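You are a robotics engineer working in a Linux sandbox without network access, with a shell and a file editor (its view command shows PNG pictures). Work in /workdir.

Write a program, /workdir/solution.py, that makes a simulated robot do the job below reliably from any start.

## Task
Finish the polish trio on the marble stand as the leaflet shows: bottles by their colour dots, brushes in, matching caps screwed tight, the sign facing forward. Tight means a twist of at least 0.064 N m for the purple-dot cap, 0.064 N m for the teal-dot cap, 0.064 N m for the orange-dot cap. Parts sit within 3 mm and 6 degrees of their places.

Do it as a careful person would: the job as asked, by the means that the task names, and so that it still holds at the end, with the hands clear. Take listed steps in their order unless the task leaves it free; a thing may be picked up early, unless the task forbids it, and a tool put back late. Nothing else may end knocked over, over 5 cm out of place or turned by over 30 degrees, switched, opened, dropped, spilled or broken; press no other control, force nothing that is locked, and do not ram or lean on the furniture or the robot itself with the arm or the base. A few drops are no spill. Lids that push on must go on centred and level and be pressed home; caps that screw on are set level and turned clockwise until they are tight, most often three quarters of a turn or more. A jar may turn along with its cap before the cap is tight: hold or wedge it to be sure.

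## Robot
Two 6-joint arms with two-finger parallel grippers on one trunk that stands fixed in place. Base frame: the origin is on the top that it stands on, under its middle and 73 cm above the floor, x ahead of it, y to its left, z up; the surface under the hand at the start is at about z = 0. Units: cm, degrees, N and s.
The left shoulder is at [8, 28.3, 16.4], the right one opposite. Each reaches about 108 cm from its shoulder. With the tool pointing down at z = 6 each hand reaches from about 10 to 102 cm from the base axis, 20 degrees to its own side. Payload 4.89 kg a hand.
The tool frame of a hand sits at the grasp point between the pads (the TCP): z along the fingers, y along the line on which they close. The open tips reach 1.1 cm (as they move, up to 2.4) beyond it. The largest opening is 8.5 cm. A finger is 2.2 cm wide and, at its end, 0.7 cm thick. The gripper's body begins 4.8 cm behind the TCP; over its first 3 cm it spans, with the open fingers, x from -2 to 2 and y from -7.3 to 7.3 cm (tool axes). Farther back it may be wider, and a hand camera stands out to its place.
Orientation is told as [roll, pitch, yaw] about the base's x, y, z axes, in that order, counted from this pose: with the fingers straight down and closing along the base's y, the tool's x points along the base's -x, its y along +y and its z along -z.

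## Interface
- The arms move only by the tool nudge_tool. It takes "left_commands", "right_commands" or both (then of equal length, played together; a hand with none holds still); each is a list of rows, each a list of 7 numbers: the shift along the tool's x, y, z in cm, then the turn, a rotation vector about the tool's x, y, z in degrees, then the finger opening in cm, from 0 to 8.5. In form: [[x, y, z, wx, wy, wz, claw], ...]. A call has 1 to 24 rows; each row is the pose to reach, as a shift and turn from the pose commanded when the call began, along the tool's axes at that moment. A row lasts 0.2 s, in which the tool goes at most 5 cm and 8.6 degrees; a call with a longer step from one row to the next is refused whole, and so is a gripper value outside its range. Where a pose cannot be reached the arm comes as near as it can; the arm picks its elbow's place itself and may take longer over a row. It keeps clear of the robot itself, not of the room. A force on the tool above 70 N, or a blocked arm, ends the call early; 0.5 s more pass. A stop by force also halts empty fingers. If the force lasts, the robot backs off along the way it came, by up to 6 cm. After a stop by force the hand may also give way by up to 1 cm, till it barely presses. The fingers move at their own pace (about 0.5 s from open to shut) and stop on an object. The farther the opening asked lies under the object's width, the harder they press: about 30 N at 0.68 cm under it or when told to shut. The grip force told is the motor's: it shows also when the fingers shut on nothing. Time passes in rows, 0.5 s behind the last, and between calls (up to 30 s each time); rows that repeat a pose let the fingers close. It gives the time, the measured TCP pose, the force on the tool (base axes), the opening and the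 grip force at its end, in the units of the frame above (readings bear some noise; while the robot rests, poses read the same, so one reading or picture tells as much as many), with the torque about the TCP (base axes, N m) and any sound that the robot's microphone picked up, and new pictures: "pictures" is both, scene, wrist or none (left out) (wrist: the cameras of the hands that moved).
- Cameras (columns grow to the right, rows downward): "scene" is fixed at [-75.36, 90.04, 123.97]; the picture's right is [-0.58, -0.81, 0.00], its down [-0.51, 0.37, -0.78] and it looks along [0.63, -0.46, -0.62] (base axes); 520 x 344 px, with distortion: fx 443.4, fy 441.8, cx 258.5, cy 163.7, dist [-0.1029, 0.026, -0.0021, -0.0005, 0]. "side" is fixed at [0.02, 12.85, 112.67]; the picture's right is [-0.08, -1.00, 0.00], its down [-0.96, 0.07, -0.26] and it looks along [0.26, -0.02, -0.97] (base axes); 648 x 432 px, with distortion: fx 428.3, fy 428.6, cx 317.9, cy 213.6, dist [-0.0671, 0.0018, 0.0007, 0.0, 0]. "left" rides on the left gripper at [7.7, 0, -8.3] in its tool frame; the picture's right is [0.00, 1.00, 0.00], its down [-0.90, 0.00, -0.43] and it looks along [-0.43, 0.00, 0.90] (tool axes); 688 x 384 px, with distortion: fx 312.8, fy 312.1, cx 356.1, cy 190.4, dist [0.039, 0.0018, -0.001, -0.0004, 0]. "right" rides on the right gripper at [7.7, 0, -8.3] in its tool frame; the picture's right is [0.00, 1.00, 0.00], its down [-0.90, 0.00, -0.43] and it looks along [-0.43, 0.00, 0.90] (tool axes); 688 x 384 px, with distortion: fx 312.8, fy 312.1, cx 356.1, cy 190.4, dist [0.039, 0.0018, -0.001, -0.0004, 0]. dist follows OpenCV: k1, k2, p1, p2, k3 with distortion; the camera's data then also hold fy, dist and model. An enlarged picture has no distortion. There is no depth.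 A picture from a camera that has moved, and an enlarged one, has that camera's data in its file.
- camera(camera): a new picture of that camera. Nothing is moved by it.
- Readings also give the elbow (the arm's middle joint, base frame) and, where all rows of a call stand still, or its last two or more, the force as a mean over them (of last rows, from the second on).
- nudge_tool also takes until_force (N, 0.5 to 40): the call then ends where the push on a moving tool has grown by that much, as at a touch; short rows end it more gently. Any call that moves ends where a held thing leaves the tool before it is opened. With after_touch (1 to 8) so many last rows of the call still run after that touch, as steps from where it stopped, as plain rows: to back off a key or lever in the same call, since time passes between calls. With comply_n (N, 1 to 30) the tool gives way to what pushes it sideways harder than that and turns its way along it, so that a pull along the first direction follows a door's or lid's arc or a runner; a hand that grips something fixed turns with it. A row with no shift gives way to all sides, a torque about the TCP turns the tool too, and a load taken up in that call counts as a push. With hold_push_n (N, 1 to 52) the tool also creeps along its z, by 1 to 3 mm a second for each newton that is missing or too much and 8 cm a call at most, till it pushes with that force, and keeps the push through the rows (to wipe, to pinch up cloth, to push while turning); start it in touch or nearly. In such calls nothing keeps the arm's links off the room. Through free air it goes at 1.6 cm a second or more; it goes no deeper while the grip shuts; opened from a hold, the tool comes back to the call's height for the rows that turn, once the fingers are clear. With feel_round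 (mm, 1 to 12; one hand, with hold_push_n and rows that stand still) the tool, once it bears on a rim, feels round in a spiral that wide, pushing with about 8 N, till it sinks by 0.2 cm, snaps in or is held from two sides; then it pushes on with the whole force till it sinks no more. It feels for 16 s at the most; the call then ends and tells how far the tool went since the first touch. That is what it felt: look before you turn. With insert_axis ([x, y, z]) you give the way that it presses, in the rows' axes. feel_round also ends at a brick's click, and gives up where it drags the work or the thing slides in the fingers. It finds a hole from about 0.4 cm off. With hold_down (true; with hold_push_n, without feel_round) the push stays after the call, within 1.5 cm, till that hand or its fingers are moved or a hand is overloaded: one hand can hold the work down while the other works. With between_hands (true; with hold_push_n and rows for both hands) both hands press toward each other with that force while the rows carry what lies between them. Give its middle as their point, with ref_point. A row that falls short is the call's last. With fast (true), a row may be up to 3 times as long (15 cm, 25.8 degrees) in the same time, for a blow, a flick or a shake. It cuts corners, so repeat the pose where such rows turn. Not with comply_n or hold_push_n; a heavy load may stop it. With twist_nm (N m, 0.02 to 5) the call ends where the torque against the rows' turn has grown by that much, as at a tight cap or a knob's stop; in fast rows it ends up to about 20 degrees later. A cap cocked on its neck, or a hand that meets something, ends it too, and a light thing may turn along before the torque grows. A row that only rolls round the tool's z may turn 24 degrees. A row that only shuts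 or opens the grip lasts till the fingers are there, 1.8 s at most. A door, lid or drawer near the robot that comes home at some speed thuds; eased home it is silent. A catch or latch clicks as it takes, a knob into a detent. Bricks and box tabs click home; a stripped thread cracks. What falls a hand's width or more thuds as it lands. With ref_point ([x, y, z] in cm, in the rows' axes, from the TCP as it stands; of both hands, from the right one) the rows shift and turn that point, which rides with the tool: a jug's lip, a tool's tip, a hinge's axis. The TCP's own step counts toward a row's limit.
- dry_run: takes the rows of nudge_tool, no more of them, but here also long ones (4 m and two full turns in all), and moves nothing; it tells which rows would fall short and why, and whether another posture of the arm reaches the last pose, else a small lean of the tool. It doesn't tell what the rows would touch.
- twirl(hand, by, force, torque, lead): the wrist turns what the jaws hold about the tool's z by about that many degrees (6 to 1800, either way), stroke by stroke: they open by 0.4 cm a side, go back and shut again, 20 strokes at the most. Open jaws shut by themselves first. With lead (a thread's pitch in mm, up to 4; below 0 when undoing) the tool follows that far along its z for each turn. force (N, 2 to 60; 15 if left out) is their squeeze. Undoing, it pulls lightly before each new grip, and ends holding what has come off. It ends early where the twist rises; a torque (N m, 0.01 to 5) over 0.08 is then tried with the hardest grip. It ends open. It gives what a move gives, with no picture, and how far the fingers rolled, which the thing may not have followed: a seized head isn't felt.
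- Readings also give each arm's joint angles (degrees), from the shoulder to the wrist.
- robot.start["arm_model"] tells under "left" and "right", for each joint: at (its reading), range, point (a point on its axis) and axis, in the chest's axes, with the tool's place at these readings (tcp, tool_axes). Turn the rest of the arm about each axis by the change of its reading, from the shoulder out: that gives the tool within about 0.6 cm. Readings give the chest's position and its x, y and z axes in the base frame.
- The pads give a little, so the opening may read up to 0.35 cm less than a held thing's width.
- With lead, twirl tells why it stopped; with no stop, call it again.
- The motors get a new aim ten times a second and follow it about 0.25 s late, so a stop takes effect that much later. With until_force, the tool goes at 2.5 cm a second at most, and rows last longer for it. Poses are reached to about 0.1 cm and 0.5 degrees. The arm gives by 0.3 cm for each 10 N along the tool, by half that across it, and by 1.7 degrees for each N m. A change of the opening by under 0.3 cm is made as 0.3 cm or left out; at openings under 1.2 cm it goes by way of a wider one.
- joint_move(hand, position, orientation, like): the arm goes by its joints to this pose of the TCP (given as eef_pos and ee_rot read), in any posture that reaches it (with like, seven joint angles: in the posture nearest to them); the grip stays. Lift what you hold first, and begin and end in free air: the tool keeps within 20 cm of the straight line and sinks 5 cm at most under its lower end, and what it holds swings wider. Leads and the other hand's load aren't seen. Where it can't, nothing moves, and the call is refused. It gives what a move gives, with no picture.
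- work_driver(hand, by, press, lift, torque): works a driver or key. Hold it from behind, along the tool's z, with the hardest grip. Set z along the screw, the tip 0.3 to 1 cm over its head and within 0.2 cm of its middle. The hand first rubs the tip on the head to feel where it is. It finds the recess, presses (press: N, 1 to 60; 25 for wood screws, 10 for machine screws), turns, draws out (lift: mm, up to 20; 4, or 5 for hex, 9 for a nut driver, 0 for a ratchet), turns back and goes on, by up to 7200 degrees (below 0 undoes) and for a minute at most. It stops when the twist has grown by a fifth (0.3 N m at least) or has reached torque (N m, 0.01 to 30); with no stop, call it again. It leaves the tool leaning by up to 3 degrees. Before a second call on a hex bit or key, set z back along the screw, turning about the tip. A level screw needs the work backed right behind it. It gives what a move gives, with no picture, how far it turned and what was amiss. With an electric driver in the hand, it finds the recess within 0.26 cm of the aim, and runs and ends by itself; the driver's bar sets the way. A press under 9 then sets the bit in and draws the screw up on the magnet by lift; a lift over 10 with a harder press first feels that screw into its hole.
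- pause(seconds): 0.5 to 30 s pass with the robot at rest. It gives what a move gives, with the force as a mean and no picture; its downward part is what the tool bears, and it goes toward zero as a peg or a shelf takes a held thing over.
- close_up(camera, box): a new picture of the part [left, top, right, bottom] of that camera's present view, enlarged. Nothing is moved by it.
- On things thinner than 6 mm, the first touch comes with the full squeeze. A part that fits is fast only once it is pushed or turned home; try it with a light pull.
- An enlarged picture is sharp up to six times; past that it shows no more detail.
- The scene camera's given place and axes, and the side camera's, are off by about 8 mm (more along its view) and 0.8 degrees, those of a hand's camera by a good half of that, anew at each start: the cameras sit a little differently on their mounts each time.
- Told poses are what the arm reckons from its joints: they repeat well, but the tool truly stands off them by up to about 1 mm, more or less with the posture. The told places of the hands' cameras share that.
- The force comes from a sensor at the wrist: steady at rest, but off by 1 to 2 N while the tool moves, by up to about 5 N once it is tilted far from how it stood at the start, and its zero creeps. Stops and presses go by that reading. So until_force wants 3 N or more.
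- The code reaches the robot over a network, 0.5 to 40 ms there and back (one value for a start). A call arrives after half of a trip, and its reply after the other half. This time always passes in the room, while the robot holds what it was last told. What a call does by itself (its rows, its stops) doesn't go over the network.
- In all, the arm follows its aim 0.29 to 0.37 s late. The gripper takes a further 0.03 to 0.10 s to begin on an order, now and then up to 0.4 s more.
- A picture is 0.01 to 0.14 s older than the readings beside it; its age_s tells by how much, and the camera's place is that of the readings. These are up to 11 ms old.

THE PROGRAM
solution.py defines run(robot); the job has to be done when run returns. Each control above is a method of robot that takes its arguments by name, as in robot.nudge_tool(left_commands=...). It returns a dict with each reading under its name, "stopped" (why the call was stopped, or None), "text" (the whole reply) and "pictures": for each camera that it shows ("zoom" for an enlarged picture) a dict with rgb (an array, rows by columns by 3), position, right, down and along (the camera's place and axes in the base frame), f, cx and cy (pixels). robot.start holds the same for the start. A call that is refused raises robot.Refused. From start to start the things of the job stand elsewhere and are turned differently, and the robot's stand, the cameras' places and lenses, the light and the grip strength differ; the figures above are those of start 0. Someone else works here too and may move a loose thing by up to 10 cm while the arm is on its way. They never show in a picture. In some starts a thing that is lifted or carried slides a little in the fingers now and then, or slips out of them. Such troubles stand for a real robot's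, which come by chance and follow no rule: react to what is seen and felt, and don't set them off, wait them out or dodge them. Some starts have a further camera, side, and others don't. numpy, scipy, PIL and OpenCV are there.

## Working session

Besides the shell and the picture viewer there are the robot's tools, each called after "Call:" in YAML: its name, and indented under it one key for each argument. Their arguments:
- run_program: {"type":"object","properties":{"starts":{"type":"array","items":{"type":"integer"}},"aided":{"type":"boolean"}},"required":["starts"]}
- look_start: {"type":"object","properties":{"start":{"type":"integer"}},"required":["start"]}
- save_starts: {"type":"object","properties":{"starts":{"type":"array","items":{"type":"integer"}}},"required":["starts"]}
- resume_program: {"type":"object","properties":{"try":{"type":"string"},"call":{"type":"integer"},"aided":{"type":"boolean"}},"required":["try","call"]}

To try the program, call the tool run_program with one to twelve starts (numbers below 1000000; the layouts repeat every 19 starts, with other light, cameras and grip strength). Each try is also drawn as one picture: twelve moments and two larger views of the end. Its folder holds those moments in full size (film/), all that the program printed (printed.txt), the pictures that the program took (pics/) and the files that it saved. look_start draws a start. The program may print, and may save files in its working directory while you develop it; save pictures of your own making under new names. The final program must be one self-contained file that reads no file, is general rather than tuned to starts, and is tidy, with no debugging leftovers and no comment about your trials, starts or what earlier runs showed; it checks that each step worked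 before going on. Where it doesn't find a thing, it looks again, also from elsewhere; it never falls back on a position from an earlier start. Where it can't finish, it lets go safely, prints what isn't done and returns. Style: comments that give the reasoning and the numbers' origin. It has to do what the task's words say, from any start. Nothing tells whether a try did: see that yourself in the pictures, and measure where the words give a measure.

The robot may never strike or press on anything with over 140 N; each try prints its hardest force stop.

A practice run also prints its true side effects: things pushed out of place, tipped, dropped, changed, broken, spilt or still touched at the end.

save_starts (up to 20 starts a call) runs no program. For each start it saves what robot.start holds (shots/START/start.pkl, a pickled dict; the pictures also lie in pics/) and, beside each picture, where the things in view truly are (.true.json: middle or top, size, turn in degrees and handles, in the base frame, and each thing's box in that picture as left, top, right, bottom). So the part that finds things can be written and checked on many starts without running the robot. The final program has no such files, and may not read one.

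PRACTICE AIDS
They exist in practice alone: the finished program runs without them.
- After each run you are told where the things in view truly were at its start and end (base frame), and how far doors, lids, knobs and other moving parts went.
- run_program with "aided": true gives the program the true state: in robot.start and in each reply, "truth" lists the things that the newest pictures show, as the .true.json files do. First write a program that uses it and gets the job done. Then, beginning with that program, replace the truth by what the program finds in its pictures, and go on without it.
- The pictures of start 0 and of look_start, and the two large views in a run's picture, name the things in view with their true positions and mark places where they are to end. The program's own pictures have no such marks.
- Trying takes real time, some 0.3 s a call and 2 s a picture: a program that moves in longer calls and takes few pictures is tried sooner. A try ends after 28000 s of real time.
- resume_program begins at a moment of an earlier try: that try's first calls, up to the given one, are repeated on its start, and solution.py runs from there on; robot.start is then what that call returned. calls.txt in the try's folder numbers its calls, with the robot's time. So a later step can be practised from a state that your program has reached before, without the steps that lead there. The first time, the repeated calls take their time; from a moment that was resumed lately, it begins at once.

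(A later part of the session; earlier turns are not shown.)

```bash
cd /workdir/dev/src; cat 85_handler.py 90_job.py
```

```text
# ---------------------------------------------------------------------------------------------
# Handling: taking a part, putting it down, screwing a cap on.
# ---------------------------------------------------------------------------------------------
TOUCH = 5.0  # N: the force reading wanders by 1 to 2 N while the tool moves
# Rows in cm. A stop comes 0.35 s late and the arm gives 0.03 cm per N, so creeping ends a touch
# at about 11 N and the guarded pace at about 23 N.
CREEP, GUARDED = 0.1, 0.3
LONGEST_SLIDE = 2.2  # cm: the pads overlap a part by about this much
TWIST = 0.12  # N m: about twice the 0.064 that is asked
PITCH = 2.0  # mm, of the caps' thread


class Handler:
    """Every move near a thing is guarded by force, and every grip is checked by its width."""

    def __init__(self, scout):
        self.scout, self.rig = scout, scout.rig

    def holds(self, hand, width):
        """Whether the fingers rest on something of that width; the pads give by up to 0.35 cm."""
        return -min(0.35, width / 2) < self.rig.width(hand) - width < 0.2

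    def check_hold(self, plan):
        if not self.holds(plan.hand, plan.width):
            raise Setback("it has slipped in the fingers or out of them")

    def let_go(self, hand, width):
        self.rig.fingers(hand, width + 2 * RELEASE_GAP)
        self.rig.load[hand] = EMPTY
        self.rig.line(hand, backed(self.rig.tool(hand), RETREAT), 1.0)

    def clasp(self, hand, tool, width, opening):
        """From APPROACH cm behind a tool pose: goes in and shuts the fingers on something of
        that width. Otherwise it comes out again."""
        rig = self.rig
        try:
            if rig.line(hand, tool, GUARDED, until_force=TOUCH):
                raise Setback("the fingers met something")
            rig.settle(hand, tool)
            rig.fingers(hand, width - SQUEEZE)
            if not self.holds(hand, width):
                raise Setback(f"the fingers shut to {rig.width(hand)} cm, not {width} cm")
        except Setback:
            rig.fingers(hand, max(opening, rig.width(hand)))
            rig.line(hand, backed(tool, APPROACH), 1.0)
            raise

    def approach(self, part, plan):
        """Goes to APPROACH cm behind the grasp and takes a last look, as someone may have moved
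        the part meanwhile."""
        self.rig.take_turn(plan.hand)
        self.rig.fingers(plan.hand, plan.opening)
        self.rig.travel(plan.hand, backed(part.at @ plan.grasp, APPROACH))
        if not part.stays(self.scout.close_view(plan.hand, part)):
            raise Setback("it is no longer where it was")

    def pick(self, part, plan):
        rig, hand = self.rig, plan.hand
        self.approach(part, plan)
        self.clasp(hand, part.at @ plan.grasp, plan.width, plan.opening)
        self.scout.forget(part)
        rig.load[hand] = part.load(plan.grasp)
        if part.kind is CAP and part.at[2, 3] > CAP_TIGHT_Z - 1:
            self.unscrew(part, plan)
        start = rig.tool(hand)
        way = [SKIM * Z, SKIM * Z + plan.sidestep] if plan.sidestep.any() else []
        for shift in way + [plan.sidestep + Z * lift_height(part, part.at, part.kind.entry)]:
            stopped = rig.line(hand, shifted(start, shift), 0.5, until_force=4 * TOUCH)
            self.check_hold(plan)
            if stopped:
                raise Setback(f"lifting ended early: {stopped}")

    def lower(self, part, plan):
        """Carries the part over its target and down till it rests. Returns how far above the
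        planned height the hand then is."""
        rig, hand, tool = self.rig, plan.hand, plan.target @ plan.grasp
        rig.travel(hand, shifted(tool, Z * lift_height(part, plan.target, plan.goal.entry)))
        self.check_hold(plan)
        above = shifted(tool, Z * (plan.goal.entry + 0.8))
        if not rig.line(hand, above, GUARDED, until_force=TOUCH):
            rig.settle(hand, above)
            rig.line(hand, shifted(tool, -0.5 * Z), CREEP, until_force=TOUCH)
        self.check_hold(plan)
        high = rig.tool(hand)[2, 3] - tool[2, 3]
        if plan.goal.entry and high > 0.25:
            # The fits leave about 1 mm of play, so a part may catch on a rim and is then felt in.
            # One that is further in has slid in the fingers or rubs; feeling round with it would
            # drag the stand.
            if high > plan.goal.entry - 0.55 or part.kind is CAP:
                rig.play(hand, np.stack([rig.tool(hand)] * 3), hold_push_n=9, feel_round=3,
                         insert_axis=(-Z @ tool[:3, :3]).tolist())
            else:
                rig.line(hand, shifted(tool, -0.5 * Z), CREEP, until_force=1.5 * TOUCH)
        return rig.tool(hand)[2, 3] - tool[2, 3]

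    def screw(self, cap, plan):
        """Turns a cap that has been set on till the twist rises. That takes about 540 degrees;
        a cap that stops in the first half turn is cocked."""
        rig, hand, tool = self.rig, plan.hand, plan.target @ plan.grasp
        high = rig.tool(hand)[2, 3] - tool[2, 3]
        if high > 0.4:  # it has slid in the fingers: take it deeper again
            rig.fingers(hand, plan.width + 2 * RELEASE_GAP)
            rig.line(hand, shifted(rig.tool(hand), -high * Z), GUARDED, until_force=TOUCH)
        rolled, cap.squared = 0, False
        for _ in range(2):
            stopped = rig.act("twirl", hand=hand, by=720, force=20, torque=TWIST, lead=PITCH)
            rolled += rig.state["fingers rolled"]
            if stopped:
                cap.tight = "torque asked" in stopped and rolled > 180
                break
        if cap.tight:
            cap.at = shifted(cap.at, Z * (CAP_TIGHT_Z - CAP.seat[2]))

    def unscrew(self, cap, plan):
        """Frees a cap that went on badly, so that its bottle does not come up with it."""
        cap.tight = False
        self.rig.act("twirl", hand=plan.hand, by=-720, force=30, torque=2 * TWIST, lead=-PITCH)
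        self.rig.fingers(plan.hand, plan.width - SQUEEZE)

    def put(self, part, plan):
        """The hand ends high if the part has slid in the fingers, but also if it stands on a rim.
        So it is only let go where it has to be inside its hole, by 0.4 cm or more."""
        high = self.lower(part, plan)
        if high > min(LONGEST_SLIDE, plan.goal.entry - 0.4 if plan.goal.entry else np.inf):
            raise Setback(f"it came to rest {high:.1f} cm too high")
        part.at = plan.target
        if part.kind is CAP and plan.goal.name == "seat":
            self.screw(part, plan)
        self.let_go(plan.hand, plan.width)

    def put_back(self, part, plan):
        """After a setback: sets the part down where it came from, if it is still held."""
        rig, hand = self.rig, plan.hand
        try:
            self.check_hold(plan)
            rig.line(hand, shifted(rig.tool(hand), Z * max(0, 18 - rig.tool(hand)[2, 3])), 0.5,
                     until_force=4 * TOUCH)
            self.lower(part, plan._replace(
                target=shifted(part.at, plan.sidestep),
                goal=plan.goal._replace(entry=part.kind.entry if part.slotted else 0)))
        except Setback:
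            if rig.width(hand) > rig.asked[hand] + 0.15:  # nothing is let go in mid-air
                rig.line(hand, shifted(rig.tool(hand), -rig.tool(hand)[2, 3] * Z), GUARDED,
                         until_force=TOUCH)
        self.let_go(hand, max(plan.width, rig.width(hand)))

    def move(self, part, plan):
        """Afterwards the part's pose tells where to look for it, whatever has happened."""
        try:
            self.pick(part, plan)
            self.put(part, plan)
        except Setback:
            if len(self.rig.load[plan.hand]):
                self.put_back(part, plan)
            raise
        finally:
            self.scout.note(part)

    def drag(self, part, plan):
        """The part may turn in such a pinch, so its width tells nothing; a look will."""
        rig, hand, tool = self.rig, plan.hand, part.at @ plan.grasp
        self.approach(part, plan)
        stopped = rig.line(hand, tool, GUARDED, until_force=TOUCH)
        if not stopped:
            rig.fingers(hand, plan.width - SQUEEZE)
            stopped = rig.line(hand, shifted(tool, plan.sidestep), GUARDED, until_force=2 * TOUCH)
            part.at = shifted(part.at, (rig.tool(hand) - tool)[:3, 3])
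            self.scout.note(part)
            rig.fingers(hand, plan.opening)
        rig.line(hand, backed(rig.tool(hand), RETREAT), 1.0)
        if stopped:
            raise Setback(f"dragging ended early: {stopped}")

    def adjust(self, part, tools, margin, degrees=0):
        """Takes a seated part with the freest of some tool poses, coming in with that margin (cm)
        on either side, turns it about the upright, and lets go."""
        rig, hand, width = self.rig, part.hand, part.kind.grips[0].width
        tool = tools[rig.clearance(hand, inverse(hand, backed(tools, APPROACH)), OPEN).argmax()]
        rig.take_turn(hand)
        rig.fingers(hand, width + 2 * margin)
        rig.travel(hand, backed(tool, APPROACH))
        self.clasp(hand, tool, width, width + 2 * margin)
        rig.line(hand, pose(tool[:3, 3], turn(Z, degrees) @ tool[:3, :3]))
        self.let_go(hand, width)

    def square(self, bottle, degrees):
        """Turns a capped bottle in its pocket. It is held by its body, front and back, as turning
        it back by the cap could loosen that. The tips stay 1 cm above the pocket's rim."""
        tools = bottle.at @ pose(Z * (2.4 + tip_reach(BOTTLE.grips[0].width)), across(90, [0]))
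        self.adjust(bottle, tools[np.abs(tools[:, 0, 1]) > 0.7], 0.8, degrees)

    def raise_sign(self, sign, seat):
        """Jaws that shut over the middle of the slot stand a leaning sign upright. They come in
        wider than the 1 cm by which its top leans, and stay 1 cm above the caps."""
        grip = SIGN.grips[0]
        self.adjust(sign, seat @ pose(Z * (9.0 + tip_reach(grip.width)), grip.axes), 1.3)


# ---------------------------------------------------------------------------------------------
# The job. Pockets are numbered -1, 0, 1 from the robot's right to its left.
# ---------------------------------------------------------------------------------------------
# A part seldom needs more than three moves: turned, stood up, put in. After four tries without
# progress what is known of the table is in doubt; after sixteen the job is given up.
DOUBT, PATIENCE = 4, 16
POCKETS = (0, -1, 1)


class Job:
    """Decides what to do next from what was last seen."""

    def __init__(self, robot):
        self.room = Room()
        self.rig = Rig(robot, self.room)
        self.scout = Scout(self.rig)
        self.handler = Handler(self.scout)

    def seat(self, kind, pocket, hand="left"):
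        return self.scout.stands[hand] @ pose(kind.seat + Y * DOT_PITCH * pocket)

    def belongs(self, part, pocket):
        return part.colour in (None, self.scout.dots[pocket + 1])

    def offset(self, part, pocket):
        """From where a part's middle belongs to where it was last seen, in the stand's axes."""
        seat = self.seat(part.kind, pocket, part.hand)
        sunk = CAP.seat[2] - CAP_TIGHT_Z if part.kind is CAP else 0
        return (part.middle - seat[:3, 3]) @ seat[:3, :3] - Z * (part.kind.half[2] - sunk)

    def sits(self, part, pocket):
        """Whether a part was last seen in its place. Pocket, neck and thread allow under 1 mm of
        play, and a part that is not home is off by several. The sign may lean in its slot."""
        if not (part.hand and self.belongs(part, pocket) and part.tight == (part.kind is CAP)):
            return False
        off = self.offset(part, pocket)
        if part.kind is SIGN:
            return (np.all(np.abs(off) < [0.8, 0.3, 0.3])
                    and gap(part.at, self.seat(SIGN, pocket))[1] < 10)
        return np.hypot(*off[:2]) < 0.45 and -0.6 < off[2] < 0.3 and tilt(part.at) < 6

    def seated(self, kind, pocket):
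        return next((part for part in self.scout.known(kind) if self.sits(part, pocket)), None)

    def empty(self, kind):
        return [pocket for pocket in POCKETS[:kind.count] if not self.seated(kind, pocket)]

    def play(self, pocket):
        """How far (cm, level) and by how many degrees a bottle stands off its pocket's middle."""
        bottle = self.seated(BOTTLE, pocket)
        seat = self.seat(BOTTLE, pocket, bottle.hand)
        return ((bottle.at - seat)[:3, 3] * [1, 1, 0],
                (heading(bottle.at[:3, 0]) - heading(seat[:3, 0]) + 45) % 90 - 45)

    def explore(self):
        """Finds everything. What is known already is checked, unless it is screwed shut."""
        scout, doubted = self.scout, list(self.scout.parts)
        for attempt in range(3):
            views = scout.survey(jitter=3 if attempt or doubted else 0)
            try:
                scout.find_stand(views)
                scout.find_fixtures(views)
                break
            except Setback as why:
                print("Looking again:", why)
        if scout.rack is None:
            raise Setback("the stand or the boards were not found")
        self.room.clutter = NO_CLUTTER
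        for part in sorted(doubted, key=lambda part: part.kind is not CAP):
            if not (part.tight or scout.capped(part)):
                scout.inspect(part)
        for kind, homes in ((SIGN, sign_homes(scout.holder)), (BOTTLE, []), (CAP, []),
                            (BRUSH, brush_homes(scout.rack))):
            seats = [self.seat(kind, pocket) for pocket in self.empty(kind)
                     if doubted and (kind is SIGN or self.seated(BOTTLE, pocket))]
            scout.search(kind, views, homes + seats)
        scout.map_clutter(views)

    def plan(self, part, pocket, aim, hands):
        """How to bring a part to its seat, to a free place to stand or lie on, or just out of a
        tight spot; else None."""
        kind = part.kind
        if aim == "seat":
            off = self.play(pocket)[0] if kind in (BRUSH, CAP) else 0
            turns = pose(axes=turn(Z, np.arange(0, 360, kind.step)))
            frames = {hand: shifted(self.seat(kind, pocket, hand), off) @ turns for hand in SIDE}
            goal = Goal(aim, frames, np.zeros(len(turns)), pose()[None], kind.entry, kind.bare,
                        kind.seat_lean)
        elif kind in (BRUSH, SIGN):
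            return None
        elif aim == "drag":
            return None if part.slotted else find_drag(self.rig, part, hands)
        else:
            goal = resting_goal(self.rig, self.scout.stands["left"], part, aim)
        for _ in range(5):
            plan = find_plan(self.rig, part, goal, hands)
            if not plan or aim != "lay down" or self.leads_on(part, pocket, plan.target):
                return plan
            goal.merits[gap(goal.frames[plan.hand], plan.target)[0] < sum(kind.half[1:])] = -99
        return None

    def leads_on(self, part, pocket, target):
        """Whether a part could be brought upright once it lies at the target."""
        at, part.at = part.at, target
        found = any(self.plan(part, pocket, aim, SIDE) for aim in ("stand up", "seat"))
        part.at = at
        return found

    def choose(self, kind):
        """The next move for a kind of part: a part, its pocket, an aim and a plan. Whatever can
        go straight to its seat goes first, which also makes room for the others."""
        loose = [part for part in self.scout.known(kind)
                 if not any(self.sits(part, pocket) for pocket in POCKETS)]
        loose.sort(key=lambda part: len(part.failures))
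        for aim, part in itertools.product(("seat", "stand up", "lay down", "drag"), loose):
            for pocket in [pocket for pocket in self.empty(kind) if self.belongs(part, pocket)]:
                seat = self.seat(kind, pocket)[:3, 3] + Z * kind.half[2]
                blocked = any(box_distance(seat, *other.box) < 1.5
                              for other in loose if other is not part)
                if aim == "seat" and (blocked or kind is CAP and part.colour is None):
                    continue
                plan = self.plan(part, pocket, aim, SIDE)
                if plan:
                    return part, pocket, aim, plan
                if aim != "seat":  # the same for every pocket
                    break
        raise Lost(f"no {kind.name} is in reach")

    def advance(self, kind):
        """Makes one move, with a close look before it by the same arm and another after it."""
        part, pocket, aim, plan = self.choose(kind)
        hand = plan.hand
        if part.hand != hand and not self.scout.inspect(part, hand):
            raise Lost(f"the {part} is no longer where it was")
        if not self.belongs(part, pocket) or self.sits(part, pocket):
            return
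        if aim == "seat":
            self.scout.follow_stand(hand)
        plan = self.plan(part, pocket, aim, [hand])
        if not plan:
            return
        trouble, tool = None, part.at @ plan.grasp
        try:
            (self.handler.drag if aim == "drag" else self.handler.move)(part, plan)
        except Setback as why:
            trouble = why
        if not self.scout.inspect(part, hand):
            raise Lost(f"the {part} is gone: {trouble or 'it is not where it was put'}")
        if aim == "seat" and not self.sits(part, pocket):
            trouble = trouble or "it does not sit in its place"
        if trouble:
            part.failures.append((hand, tool))
            raise Setback(f"the {part}: {trouble}")

    def straighten(self, pocket):
        """Screwing turns a bottle by 5 to 8 degrees in its pocket, and the task allows 6. Its
        angle is measured to about 1 degree, and to 3 at worst."""
        bottle, cap = self.seated(BOTTLE, pocket), self.seated(CAP, pocket)
        self.scout.measure_turn(bottle)
        degrees = self.play(pocket)[1]
        cap.squared = abs(degrees) < 2
        if not cap.squared:
            self.handler.square(bottle, -degrees)

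    def raise_sign(self):
        """The slot lets the sign lean by 5 degrees, which puts its middle 5 mm off. It can stand
        on its edge, though."""
        sign = self.seated(SIGN, 0)
        self.scout.follow_stand(sign.hand)
        self.handler.raise_sign(sign, self.seat(SIGN, 0, sign.hand))
        if not self.scout.inspect(sign, sign.hand):
            raise Lost("the sign is gone")

    def open_steps(self):
        """What is left to do, in the leaflet's order: (in words, how to get on with it)."""
        names = {pocket: f"the {self.scout.dots[pocket + 1]} bottle" for pocket in POCKETS}
        steps = [(f"the {kind.name} for {names[pocket]}" if kind is not BOTTLE else names[pocket],
                  partial(self.advance, kind))
                 for kind in (BOTTLE, BRUSH, CAP) for pocket in self.empty(kind)]
        # The sign would be in the way of the fingers, so the bottles are straightened before it.
        for pocket in POCKETS:
            cap = self.seated(CAP, pocket)
            if not (cap and cap.squared):
                steps.append((f"straightening {names[pocket]}", partial(self.straighten, pocket)))
        sign = self.seated(SIGN, 0)
        if not sign:
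            steps.append(("the sign", partial(self.advance, SIGN)))
        if not sign or abs(self.offset(sign, 0)[0]) > 0.2:  # two thirds of the task's 3 mm
            steps.append(("standing the sign upright", self.raise_sign))
        return steps

    def work(self):
        self.rig.rise()
        self.explore()
        fewest, tries = len(self.open_steps()), 0
        while self.open_steps() and tries < PATIENCE:
            lost = False
            try:
                self.open_steps()[0][1]()
            except Setback as why:
                print("Trying again:", why)
                lost = isinstance(why, Lost)
            tries += 1
            if len(self.open_steps()) < fewest:
                fewest, tries = len(self.open_steps()), 0
            elif lost or tries % DOUBT == 0:
                self.explore()
                tries += 1


def run(robot):
    job = Job(robot)
    for stage in (job.work, job.rig.park):  # the hands are empty after every step
        try:
            stage()
        except Setback as why:
            print("Stopping:", why)
    undone = [words for words, _ in job.open_steps()] if job.scout.stands else ["the whole job"]
    print("Not done: " + "; ".join(undone) if undone else "The polish trio is finished.")
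```

```bash
cd /workdir/dev/src; cat 70_parts.py 80_scout.py
```

```text
# ---------------------------------------------------------------------------------------------
# The parts: how they look, how they can be held, and where they belong.
# ---------------------------------------------------------------------------------------------
# A way to hold a part: the tool's possible axes in the part's frame, points that stand for the
# surface which the pads should cover, and the width between the pads.
Grip = namedtuple("Grip", "axes contact width")
# A sort of part: how many there are; its box, its pieces (the layer None is the part's own colour)
# and its grips; the step in degrees after which it looks the same; its place in the stand's frame,
# for the middle pocket; how deep it goes in there, and how much of it the fingers have to leave
# bare for that; how far the hand may lean meanwhile; and the least match of its outline, which
# lies between that of a real one and that of any look-alike.
Kind = namedtuple("Kind", "name count half pieces grips step seat entry bare seat_lean least_match")
ROUND, LEANS = 15, np.arange(-120, 121, 7.5)  # the degrees in which grasps are sampled


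def across(step, leans=LEANS, first=0):
    """Tool axes that close across a part's axis, from above or leaning."""
    azimuths = turn(Z, np.arange(first, 360, step))
    return (azimuths[:, None] @ turn(Y, leans) @ TOOL_DOWN).reshape(-1, 3, 3)


# The leaflet asks for no side of a bottle to face forward, so any quarter turn will do.
BOTTLE = Kind(
    "bottle", 3, np.array([1.45, 1.45, 2.65]),
    [Piece(rings((0.78, 0.85, 5.7), (1.6, 1.03, 5.7), (2.4, 1.15, 5.7), (3.52, 1.2, 4.1),
                 (3.8, 1.12, 3.9), (4.1, 0.45, 2)), None),  # the polish
     Piece(rings((0.08, 1.46, 8), (3.75, 1.42, 10), (4.1, 1.37, 5), (4.2, 0.65, 2)), "any"),
     Piece(rings((4.21, 0.39, 2)), "dark", Z)],  # the hole under the neck
    [Grip(across(90), grid(*[np.linspace(-1.1, 1.1, 6)] * 2, np.linspace(0.3, 3.9, 13)), 2.9)],
    90, np.array([POCKET_X, 0, FLOOR_Z]), 1.4, 1.4, 31, 0.68)
BRUSH = Kind(
    "brush", 3, np.array([0.5, 0.5, 2.94]),
    [Piece(rings((4.35, 0.5, 2), (5.88, 0.44, 2)), "any"),  # the plug
     Piece(rings((5.88, 0.42, 2)), "light", Z),
     Piece(rings((0, 0.15, 2), (0.4, 0.22, 2), (1.3, 0.15, 2)), "dark")],  # the bristles
    [Grip(across(ROUND), np.linspace(4.7 * Z, 5.85 * Z, 12), 0.88)],
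    ROUND, np.array([POCKET_X, 0, 2.4]), 4.3, 4.3, 61, 0.5)
# A cap is only put on from straight above, as it is screwed down in the same grip. One that lies
# against a wall can be taken by its ends.
CAP = Kind(
    "cap", 3, np.array([0.98, 0.98, 1.83]),
    [Piece(rings((0, 0.92, 2), (3.6, 0.94, 2), (3.66, 0.86, 2)), "dark"),
     Piece(rings((3.66, 0.83, 2)), "light", Z),  # the white ring round the dot
     Piece(rings((0.03, 0.62, 2)), "dark", -Z)],  # the bore
    [Grip(across(ROUND), np.linspace(0.2 * Z, 3.5 * Z, 23), 1.96),
     Grip(np.concatenate([turn(Z, np.arange(0, 360, ROUND)) @ turn(X, side) @ TOOL_DOWN
                          for side in (-90, 90)]), rings((1.83, 0.78, 2)), 3.66)],
    ROUND, np.array([POCKET_X, 0, 6.0]), 2.3, 0.8, 1, 0.62)
CAP_TIGHT_Z = 5.7  # of its rim, after one and a half turns of 2 mm
# The sign is held low, so that the pads still cover it after a slide of 2 cm.
SIGN = Kind(
    "sign", 1, np.array([0.15, 5.5, 5.75]),
    [Piece(grid([-0.15], [-5.45, 5.45], [0, 11.45]), "dark", -X),  # the print
     Piece(grid([-0.15, 0.15], [-5.5, 5.5], [11.47]), "light", Z)],  # the white top edge
    [Grip(across(180, [0], 90), grid([0], np.linspace(-0.9, 0.9, 7), np.linspace(6.8, 10.2, 18)),
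          0.3)],
    360, np.array([SLOT_X, 0, FLOOR_Z]), 1.4, 1.4, 1, 0.5)
LOAD_SLACK = 1.2  # cm of room round a carried part on top of the margin, as it may slide


class Part:
    """A part as it was last seen. A cap's colour is None until its dot has been seen."""

    def __init__(self, kind, colour, at):
        self.kind, self.colour, self.at = kind, colour, at
        self.hand = None  # the hand whose camera measured the pose
        self.tight = self.squared = False  # of a cap, and of its bottle since it was capped
        self.failures = []  # the hand and the tool's pose of each grasp that led to a setback

    def __str__(self):
        return f"{self.colour} {self.kind.name}" if self.colour else self.kind.name

    @property
    def pieces(self):
        return [piece._replace(layer=piece.layer or self.colour) for piece in self.kind.pieces]

    @property
    def box(self):
        return self.at @ pose(Z * self.kind.half[2]), self.kind.half

    @property
    def middle(self):
        return self.box[0][:3, 3]

    @property
    def slotted(self):
        """Whether it stands in a hole or on a bottle, rather than loose on the table or a board."""
        return self.kind in (BRUSH, SIGN) or tilt(self.at) < 10 and self.at[2, 3] > 1

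    @property
    def points(self):
        """All over its box, in its own frame."""
        half = self.kind.half
        return grid(*[np.linspace(-h, h, int(h / 0.8) + 2) for h in half]) + Z * half[2]

    def load(self, grasp):
        """Balls round the part, in the frame of a tool that has this pose on it."""
        return balls(placed(np.linalg.inv(grasp), self.points), LOAD_SLACK)

    def failed_like(self, tool):
        """How many of the failed grasps lay within about 6 cm and 30 degrees of a tool pose."""
        return sum(np.exp(-(cm / 6) ** 2 - (degrees / 30) ** 2)
                   for cm, degrees in (gap(tool, failed) for _, failed in self.failures))

    def guesses(self, views, floor):
        """Poses to start a fit from: as expected, standing there, and in all sorts of attitudes
        round the spot nearby at which most of the pictures show the part's surface."""
        if self.kind is SIGN:  # it leans either way in its slot, or not at all
            upright = pose(self.at[:3, 3], turn(Z, heading(self.at[:3, 0])))
            return [self.at, *upright @ pose(axes=turn(Y, [0, -4.5, 4.5]))]
        if self.kind is BRUSH:
            return list(shifted(self.at, grid(*[[0, -0.35, 0.35]] * 2, [0])))
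        offsets = grid(*[np.arange(-8, 9) * 0.3] * 3).reshape(17, 17 * 17, 3)
        votes = vote(views, self.pieces[0].layer, self.middle + offsets).reshape(17, 17, 17)
        spot = self.middle + offsets.reshape(-1, 3)[ndimage.gaussian_filter(votes, 2).argmax()]
        standing = turn(Z, [0, 30, 60] if self.kind is BOTTLE else [0])
        fallen = turn(Z, np.arange(0, 360, 30))[:, None] @ turn(Y, [45, 90])
        axes = np.concatenate([standing, fallen.reshape(-1, 3, 3), turn(Y, [180])])
        return [self.at, *pose(np.r_[self.middle[:2], floor], standing),
                *pose(spot, axes) @ pose(-Z * self.kind.half[2])]

    def fit(self, views, floor):
        """Takes the pose from close views. Returns how well the outlines match."""
        # A brush in a hole hangs straight from its flange; the short plug would not tell a tilt.
        hanging = self.kind is BRUSH and tilt(self.at) < 1
        at = best_fit(views, self.pieces, self.guesses(views, floor),
                      LEVEL_MOTION if hanging else ANY_MOTION)
        if self.kind is CAP:
            at = refine(views, self.pieces, self.read_cap(views, at), FINE[2:])
        # A tilt of up to 4 degrees is noise, and so is a greater one that matches hardly better
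        # than none. Only the tall sign's tilt is measured to half a degree.
        if tilt(at) < 20 and self.kind is not SIGN:
            top = placed(at, 2 * Z[None] * self.kind.half)[0]
            upright = pose(top - 2 * Z * self.kind.half, turn(Z, heading(at[:3, 0])))
            upright = refine(views, self.pieces, upright, FINE, LEVEL_MOTION)
            loss = match(views, self.pieces, at) - match(views, self.pieces, upright)
            at = upright if tilt(at) < 4 or loss < 0.03 else at
        if self.kind.step == ROUND:  # a round part's y axis is taken to be level
            side = unit(np.cross(Z, at[:3, 2]) + 1e-3 * Y)
            side = unit(side - (side @ at[:3, 2]) * at[:3, 2])
            at = pose(at[:3, 3], np.stack([np.cross(side, at[:3, 2]), side, at[:3, 2]], 1))
        self.at = at
        return min(match(views, self.pieces, at), match(views, self.pieces[:1], at))

    def read_cap(self, views, at):
        """The cap's pose with the right end up; notes the dot's colour if it shows. An end that
        is seen and has no colour is the open one."""
        ends, marks = [at, at @ pose(2 * Z * CAP.half, turn(X, 180))], []
        for end in ends:
            dot = placed(end, rings((3.66, 0.3, 2), (3.66, 0.55, 2)))
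            facing = [view for view in views
                      if unit(view.camera[:3, 3] - dot[0]) @ end[:3, 2] > 0.3]
            paints = [max([0] + [vote([view] * 2, colour, dot).mean() for view in facing])
                      for colour in COLOURS]
            if max(paints) > 0.2:
                self.colour = COLOURS[np.argmax(paints)]
                return end
            marks.append(len(facing))
        return ends[np.argmin(marks)]

    def stays(self, view):
        """Whether one more picture shows the part where it is believed to be. It is taken from
        where the hand happens to be, so less of a match is asked. If under 3 cm of the outline are
        in sight, as when the sign is seen edge on, only the grip can tell."""
        in_sight = outline(view, self.at, self.pieces[0], 0.15)
        if in_sight is None or len(in_sight[0]) < 20:
            return True
        across_sight = np.vstack([view.camera[:3, :2], np.zeros((3, 2))])
        seen = refine([view], self.pieces, self.at, FINE, across_sight)
        return (gap(seen, self.at)[0] < 0.25
                and match([view], self.pieces, seen) > 0.7 * self.kind.least_match)


# ---------------------------------------------------------------------------------------------
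# Looking: where to hold the camera, and what is known of the table.
# ---------------------------------------------------------------------------------------------
AIM = 19.0  # degrees from the fingers: what is looked at shows a little above their tips
CLOSE = 21.0  # cm: about 15 pixels of the camera to a cm, and the fingers stay 10 cm up
SLANTS = (19, 32, 45)  # degrees from straight above
# Wide views for the left hand (mirrored for the right): x, y, slant, azimuth, from 46 cm.
SURVEY = [(27, 22, -6, 0), (27, 2, -6, 0), (13, 4, 4, -80), (20, -15, 14, -90)]


def viewpoints(target, distance, slant, azimuth):
    """Tool poses from which the camera sees the target, slant degrees from straight above."""
    axes = turn(Z, azimuth) @ turn(Y, AIM - np.asarray(slant, float)) @ TOOL_DOWN
    ahead = np.multiply.outer(distance, turn(Y, -AIM) @ Z) + CAMERA_PLACE
    return pose(target - (axes @ ahead[..., None])[..., 0], axes)


class Scout:
    """Takes the pictures, and keeps the room's model and the list of parts up to date."""

    def __init__(self, rig):
        self.rig, self.room = rig, rig.room
        self.eyes = {hand: Eye() for hand in SIDE}
        self.stands = {}  # the stand's pose as each arm reckons it
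        self.dots = None  # their colours, from the robot's right to its left
        self.rack = self.holder = None  # the poses of their boards
        self.parts = []
        self.missed = []  # tall parts that were not seen again, and may be there all the same

    def note(self, part):
        if part not in self.parts:
            self.parts.append(part)
        self.room.boxes[part] = part.box

    def forget(self, part):
        self.parts = [other for other in self.parts if other is not part]
        self.missed = [other for other in self.missed if other is not part]
        self.room.boxes.pop(part, None)

    def known(self, kind):
        return [part for part in self.parts if part.kind is kind]

    def picture(self, hand, target=None, size=None, skip=()):
        """A whole picture, or an enlarged one that is size cm wide at the target."""
        rig, tool = self.rig, self.rig.tool(hand)
        if target is None:
            view = View(rig.call("camera", camera=hand)["pictures"][hand], self.eyes[hand])
        else:
            lens = rig.robot.start["pictures"][hand]
            frame = np.array(lens["rgb"].shape[1::-1])
            camera = tool @ pose(CAMERA_PLACE, turn(Y, -CAMERA_SLANT) @ turn(Z, 90))
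            local = (target - camera[:3, 3]) @ camera[:3, :3]
            half = frame / 2 * np.clip(size * lens["f"] / local[2] / frame[0], 1 / 6, 1)
            middle = np.clip([lens["cx"], lens["cy"]] + lens["f"] * local[:2] / local[2],
                             half, frame - half)
            box = np.r_[middle - half, middle + half].round().astype(int).tolist()
            view = View(rig.call("close_up", camera=hand, box=box)["pictures"]["zoom"],
                        self.eyes[hand])
            view.boxes = self.room.near(target, 9, skip)
        links = np.concatenate([forward(hand, rig.joints(hand))[1][0],
                                arm_bulk(OTHER[hand], rig.joints(OTHER[hand]), OPEN)])
        view.cover_robot(tool, rig.width(hand), links)
        return view

    def close_view(self, hand, part):
        return self.picture(hand, part.middle, 27 if part.kind is SIGN else 15, [part])

    def vantage(self, hand, target, distances, slants, skip):
        """The tool poses from which a hand's camera has a clear view of the target, their joint
        angles, and the directions from the target to the camera."""
        tools = viewpoints(target, *grid(distances, slants, np.arange(0, 360, 15)).T)
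        joints = inverse(hand, tools)
        cameras = placed(tools, CAMERA_PLACE[None])[:, 0]
        sight = np.linspace(target + 2.5 * unit(cameras - target), cameras, 20, axis=1)
        robot = np.concatenate([MAST] + [forward(arm, PARK_JOINTS)[1][0, :5] for arm in SIDE])
        good = ((self.rig.clearance(hand, joints, self.rig.width(hand)) > TRAVEL_MARGIN)
                & (self.room.distance(sight, skip, table=False).min(1) > 0.7)
                & (ball_gap(balls(sight, 1.5), robot) > 0))
        return tools[good], joints[good], unit(cameras - target)[good]

    def go(self, hand, tool):
        """Whether the hand got there. If not, another view will do."""
        try:
            self.rig.travel(hand, tool)
        except Setback:
            return False
        return True

    def look(self, hand, target, size, count, distances=(CLOSE,), slants=SLANTS, skip=(),
             facing=None, earlier=()):
        """Up to count pictures of the target from directions that differ from each other and
        from those of earlier views; with facing, only from that side."""
        tools, joints, ways = self.vantage(hand, target, distances, slants, skip)
        left = np.ones(len(tools), bool) if facing is None else ways @ facing > 0.4
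        views = []
        while len(views) < count and left.any():
            taken = [unit(view.camera[:3, 3] - target) for view in [*earlier, *views]]
            apart = np.degrees(np.arccos(np.minimum(ways @ np.reshape(taken, (-1, 3)).T, 1)))
            score = (apart.min(1, initial=45) - 8 * ways[:, 2]
                     - np.abs(joints - self.rig.joints(hand)).max(1) / 12)
            best = np.where(left, score, -np.inf).argmax()
            left[best] = False
            if self.go(hand, tools[best]):
                views.append(self.picture(hand, target, size, skip))
        return views

    def best_hand(self, target, skip=()):
        """The hand with the most vantage points; changing hands takes time."""
        return max(SIDE, key=lambda hand: (1.3 if hand == self.rig.active else 1) * len(
            self.vantage(hand, target, [CLOSE], SLANTS, skip)[0]))

    def survey(self, jitter):
        """Wide views of all of the table, from both hands. They are varied by jitter (cm and
        degrees), and by more where the arm would have no room."""
        views, spread = [], np.linspace(jitter, 8, 60)[:, None]
        for hand in sorted(SIDE, key=lambda hand: hand != self.rig.active):
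            for view in SURVEY:
                x, y, slant, azimuth = (view + spread * self.rig.random.normal(size=(60, 4))).T
                tools = viewpoints(np.c_[x, y * SIDE[hand], 0 * x], 46, slant, azimuth * SIDE[hand])
                free = self.rig.clearance(hand, inverse(hand, tools), OPEN) > TRAVEL_MARGIN
                if free.any() and self.go(hand, tools[free][0]):
                    views.append(self.picture(hand))
        if not views:
            raise Setback("neither hand gets above the table")
        return views

    def find_stand(self, views):
        """Finds the stand in wide views. The first time, both cameras are calibrated on it."""
        for eye in self.eyes.values():
            eye.balance([view for view in views if view.eye is eye] or views)
        found = [dots for dots in map(find_dots, views) if dots]
        agreed = [sum(gap(dots[2], other[2])[0] < 2.5 for other in found) for dots in found]
        if max(agreed, default=0) < 2:
            raise Setback("the stand was not seen")
        self.dots, _, rough = found[np.argmax(agreed)]
        if self.stands:
            self.shift_stand(self.stands["left"], rough)
            self.follow_stand(self.rig.active)
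        else:
            self.room.furnish(rough)
            hands = sorted(SIDE, key=lambda hand: hand != self.rig.active)
            self.stands = {hand: self.measure_stand(hand, rough) for hand in hands}
            self.room.furnish(self.stands["left"])

    def sightings(self, hand, stand, size, distances, slants):
        """Yields views of the dots, size cm wide, with the dots' pixels."""
        views = []
        for distance in distances:
            for view in self.look(hand, placed(stand, DOTS)[1], size, 1, [distance], slants,
                                  ["unseen"], earlier=views):
                views.append(view)
                dots = find_dots(view)
                if dots and dots[0] == self.dots and gap(dots[2], stand)[0] < size / 4:
                    yield view, dots[1]

    def measure_stand(self, hand, rough):
        """Calibrates a hand's camera on five views or more, till the misfit is within the arm's own
        error. Returns the stand's pose as that arm reckons it."""
        seen, stand = [], None
        for sighting in self.sightings(hand, rough, 25, (25, 25, 25, 34, 25, 34, 25, 30, 28, 32),
                                       (0, *SLANTS)):
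            seen.append(sighting)
            if len(seen) >= 5:
                stand, misfit = calibrate(self.eyes[hand], seen)
                if misfit < 0.06:
                    break
        if stand is None:
            raise Setback(f"the {hand} camera could not be calibrated")
        return stand

    def follow_stand(self, hand):
        """The stand is loose, and putting a part in may drag it by a millimetre or two. It is
        looked at from straight above, where the bottles hide no dot. A move under the 0.6 mm that
        calibration leaves is taken for noise."""
        before = self.stands[hand]
        for view, pixels in self.sightings(hand, before, 50, (25, 29, 33), [0]):
            places = view.on_level(pixels, before[2, 3] + DOTS[0, 2])
            moved = np.linalg.norm(places - placed(before, DOTS), axis=1).max()
            if moved > 0.06:
                self.shift_stand(before, stand_under(places))
            if moved > 1:
                raise Lost("the stand has been moved")
            return

    def shift_stand(self, before, now):
        """What is on the stand has moved with it."""
        move = shifted(now, Z * (before - now)[2, 3]) @ np.linalg.inv(before)
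        for part in self.parts:
            if box_distance(np.r_[part.middle[:2], 1], before, STAND_HALF) < 0:
                part.at = move @ part.at
                self.note(part)
        self.stands = {hand: move @ stand for hand, stand in self.stands.items()}
        self.room.put_stand(self.stands["left"])

    def find_fixtures(self, views):
        """The leaflet, the rack and the holder. At first the brushes and the sign tell the boards
        apart."""
        ends = [board @ pose(axes=turn(Z, end)) for board in find_boards(views) for end in (0, 180)]
        if len(ends) < 4:
            raise Setback("the boards were not seen")
        if self.rack is None:
            self.rack = max(ends, key=lambda end: rack_evidence(views, end))
            self.holder, sign = max(
                ((end, sign) for end in ends if gap(end, self.rack)[0] > 1
                 for sign in sign_homes(end)), key=lambda pair: sign_evidence(views, pair[1]))
            for kind, at in [(SIGN, sign), *((BRUSH, at) for at in brush_homes(self.rack))]:
                self.note(Part(kind, None, at))
        else:
            self.rack, self.holder = (min(ends, key=lambda end: np.dot(gap(end, old), [1, 0.1]))
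                                      for old in (self.rack, self.holder))
        self.room.boxes.pop("unseen", None)
        for board, boxes in ((self.rack, RACK), (self.holder, HOLDER)):
            self.room.boxes.update({name: (board @ pose(middle), np.array(half))
                                    for name, (middle, half) in boxes.items()})
        self.room.put_leaflet("leaflet", shifted(find_leaflet(views, self.stands["left"]), -X))
        for view in views:  # a view has no say about what the bar hides from it
            view.cover(view.open, corners(*self.room.boxes["rack bar"]))

    def inspect(self, part, hand=None):
        """Measures a part from close by. If it is not seen, it is forgotten; but the arms keep
        clear of where a tall one was till all of its kind have been found."""
        tall = part in self.parts and part.middle[2] + part.kind.half[2] > LOOSE_HEIGHT + 1
        self.note(part)
        skip = [part, *self.missed]
        target = placed(part.at, part.kind.pieces[0].points).mean(0)
        hand = hand or self.best_hand(target, skip)
        if part.kind is SIGN:
            how = dict(size=27, distances=[28], slants=(32, 45), facing=-part.at[:3, 0])
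        elif len(self.vantage(hand, target, [CLOSE], SLANTS, skip)[0]) < 12:  # a cramped spot
            how = dict(size=15, distances=(CLOSE, 27, 33), slants=(6, *SLANTS, 58))
        else:
            how = dict(size=15)
        views, margin, seen = [], -1, part
        for count in (3, 1, 1):  # more views unless it is clearly there or clearly not
            views += self.look(hand, target, count=count, skip=skip, earlier=views, **how)
            if len(views) < 2:
                continue
            seen = copy.copy(part)
            margin = seen.fit(views, self.room.support(target)) - part.kind.least_match
            if margin < -0.15 or margin > 0.15 and (seen.colour or part.kind is not CAP):
                break
        if margin < 0 and part.tight:  # a cap that was felt to go tight can be nowhere else
            return True
        self.forget(part)
        if margin < 0 or any(np.linalg.norm(other.middle - seen.middle) < 0.7  # the same one
                             for other in self.known(part.kind)):
            if tall:
                self.missed.append(part)
                self.room.boxes[part] = part.box
            return False
        part.at, part.colour, part.hand = seen.at, seen.colour, hand
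        self.note(part)
        for other in self.missed:
            if len(self.known(other.kind)) >= other.kind.count:
                self.forget(other)
        return True

    def capped(self, part):
        """Whether a bottle or a brush is under a cap, which holds it in place and hides it."""
        return part.kind in (BOTTLE, BRUSH) and any(
            cap.at[2, 3] > CAP_TIGHT_Z - 1 and np.linalg.norm((cap.at - part.at)[:2, 3]) < 0.6
            for cap in self.parts + self.missed if cap.kind is CAP)

    def measure_turn(self, bottle):
        """Measures a bottle that can only have turned in its pocket."""
        hand = self.rig.active
        views = self.look(hand, bottle.middle, 15, 4, skip=[bottle])
        at = best_fit(views, bottle.pieces, bottle.at @ pose(axes=turn(Z, [0, -6, 6])),
                      LEVEL_MOTION)
        if len(views) < 2 or gap(at, bottle.at)[0] > 0.35:
            raise Setback(f"the {bottle} could not be measured")
        bottle.at, bottle.hand = at, hand
        self.note(bottle)

    def search(self, kind, views, homes=()):
        """Looks closely at the given poses and then at the likeliest ones in wide views, till all
        of a kind are known."""
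        for colour in COLOURS if kind is BOTTLE else [None]:
            def missing():
                have = [part for part in self.known(kind) if colour in (None, part.colour)]
                return len(have) < (1 if colour else kind.count)

            if missing():
                likely = likely_poses(views, kind, colour, self.stands["left"])
                likely = [at for at in likely  # not inside something else
                          if self.room.distance(placed(at, Z[None] * kind.half), (), False) > -0.3]
                for at in [*homes, *likely[:4 if colour else 6]]:
                    part = Part(kind, colour, at)
                    if missing() and not any(box_distance(part.middle, *other.box) < 0.4
                                             for other in self.known(kind)):
                        self.inspect(part)

    def map_clutter(self, views):
        """Whatever has a colour or is black, and is none of the known things, is in the way."""
        masks = [view.open.copy() for view in views]
        for view, mask in zip(views, masks):
            for at, half in self.room.boxes.values():
                if half.max() < 20:
                    view.cover(mask, corners(at, half, 0.25))
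        points = MAP + 1.7 * Z
        taken = np.maximum(vote(views, "gaudy", points, masks), vote(views, "dark", points, masks))
        taken = ndimage.binary_closing(ndimage.binary_opening(taken > 0.5), iterations=3)
        self.room.clutter = (ndimage.distance_transform_edt(~taken) - 0.5) * CELL
```

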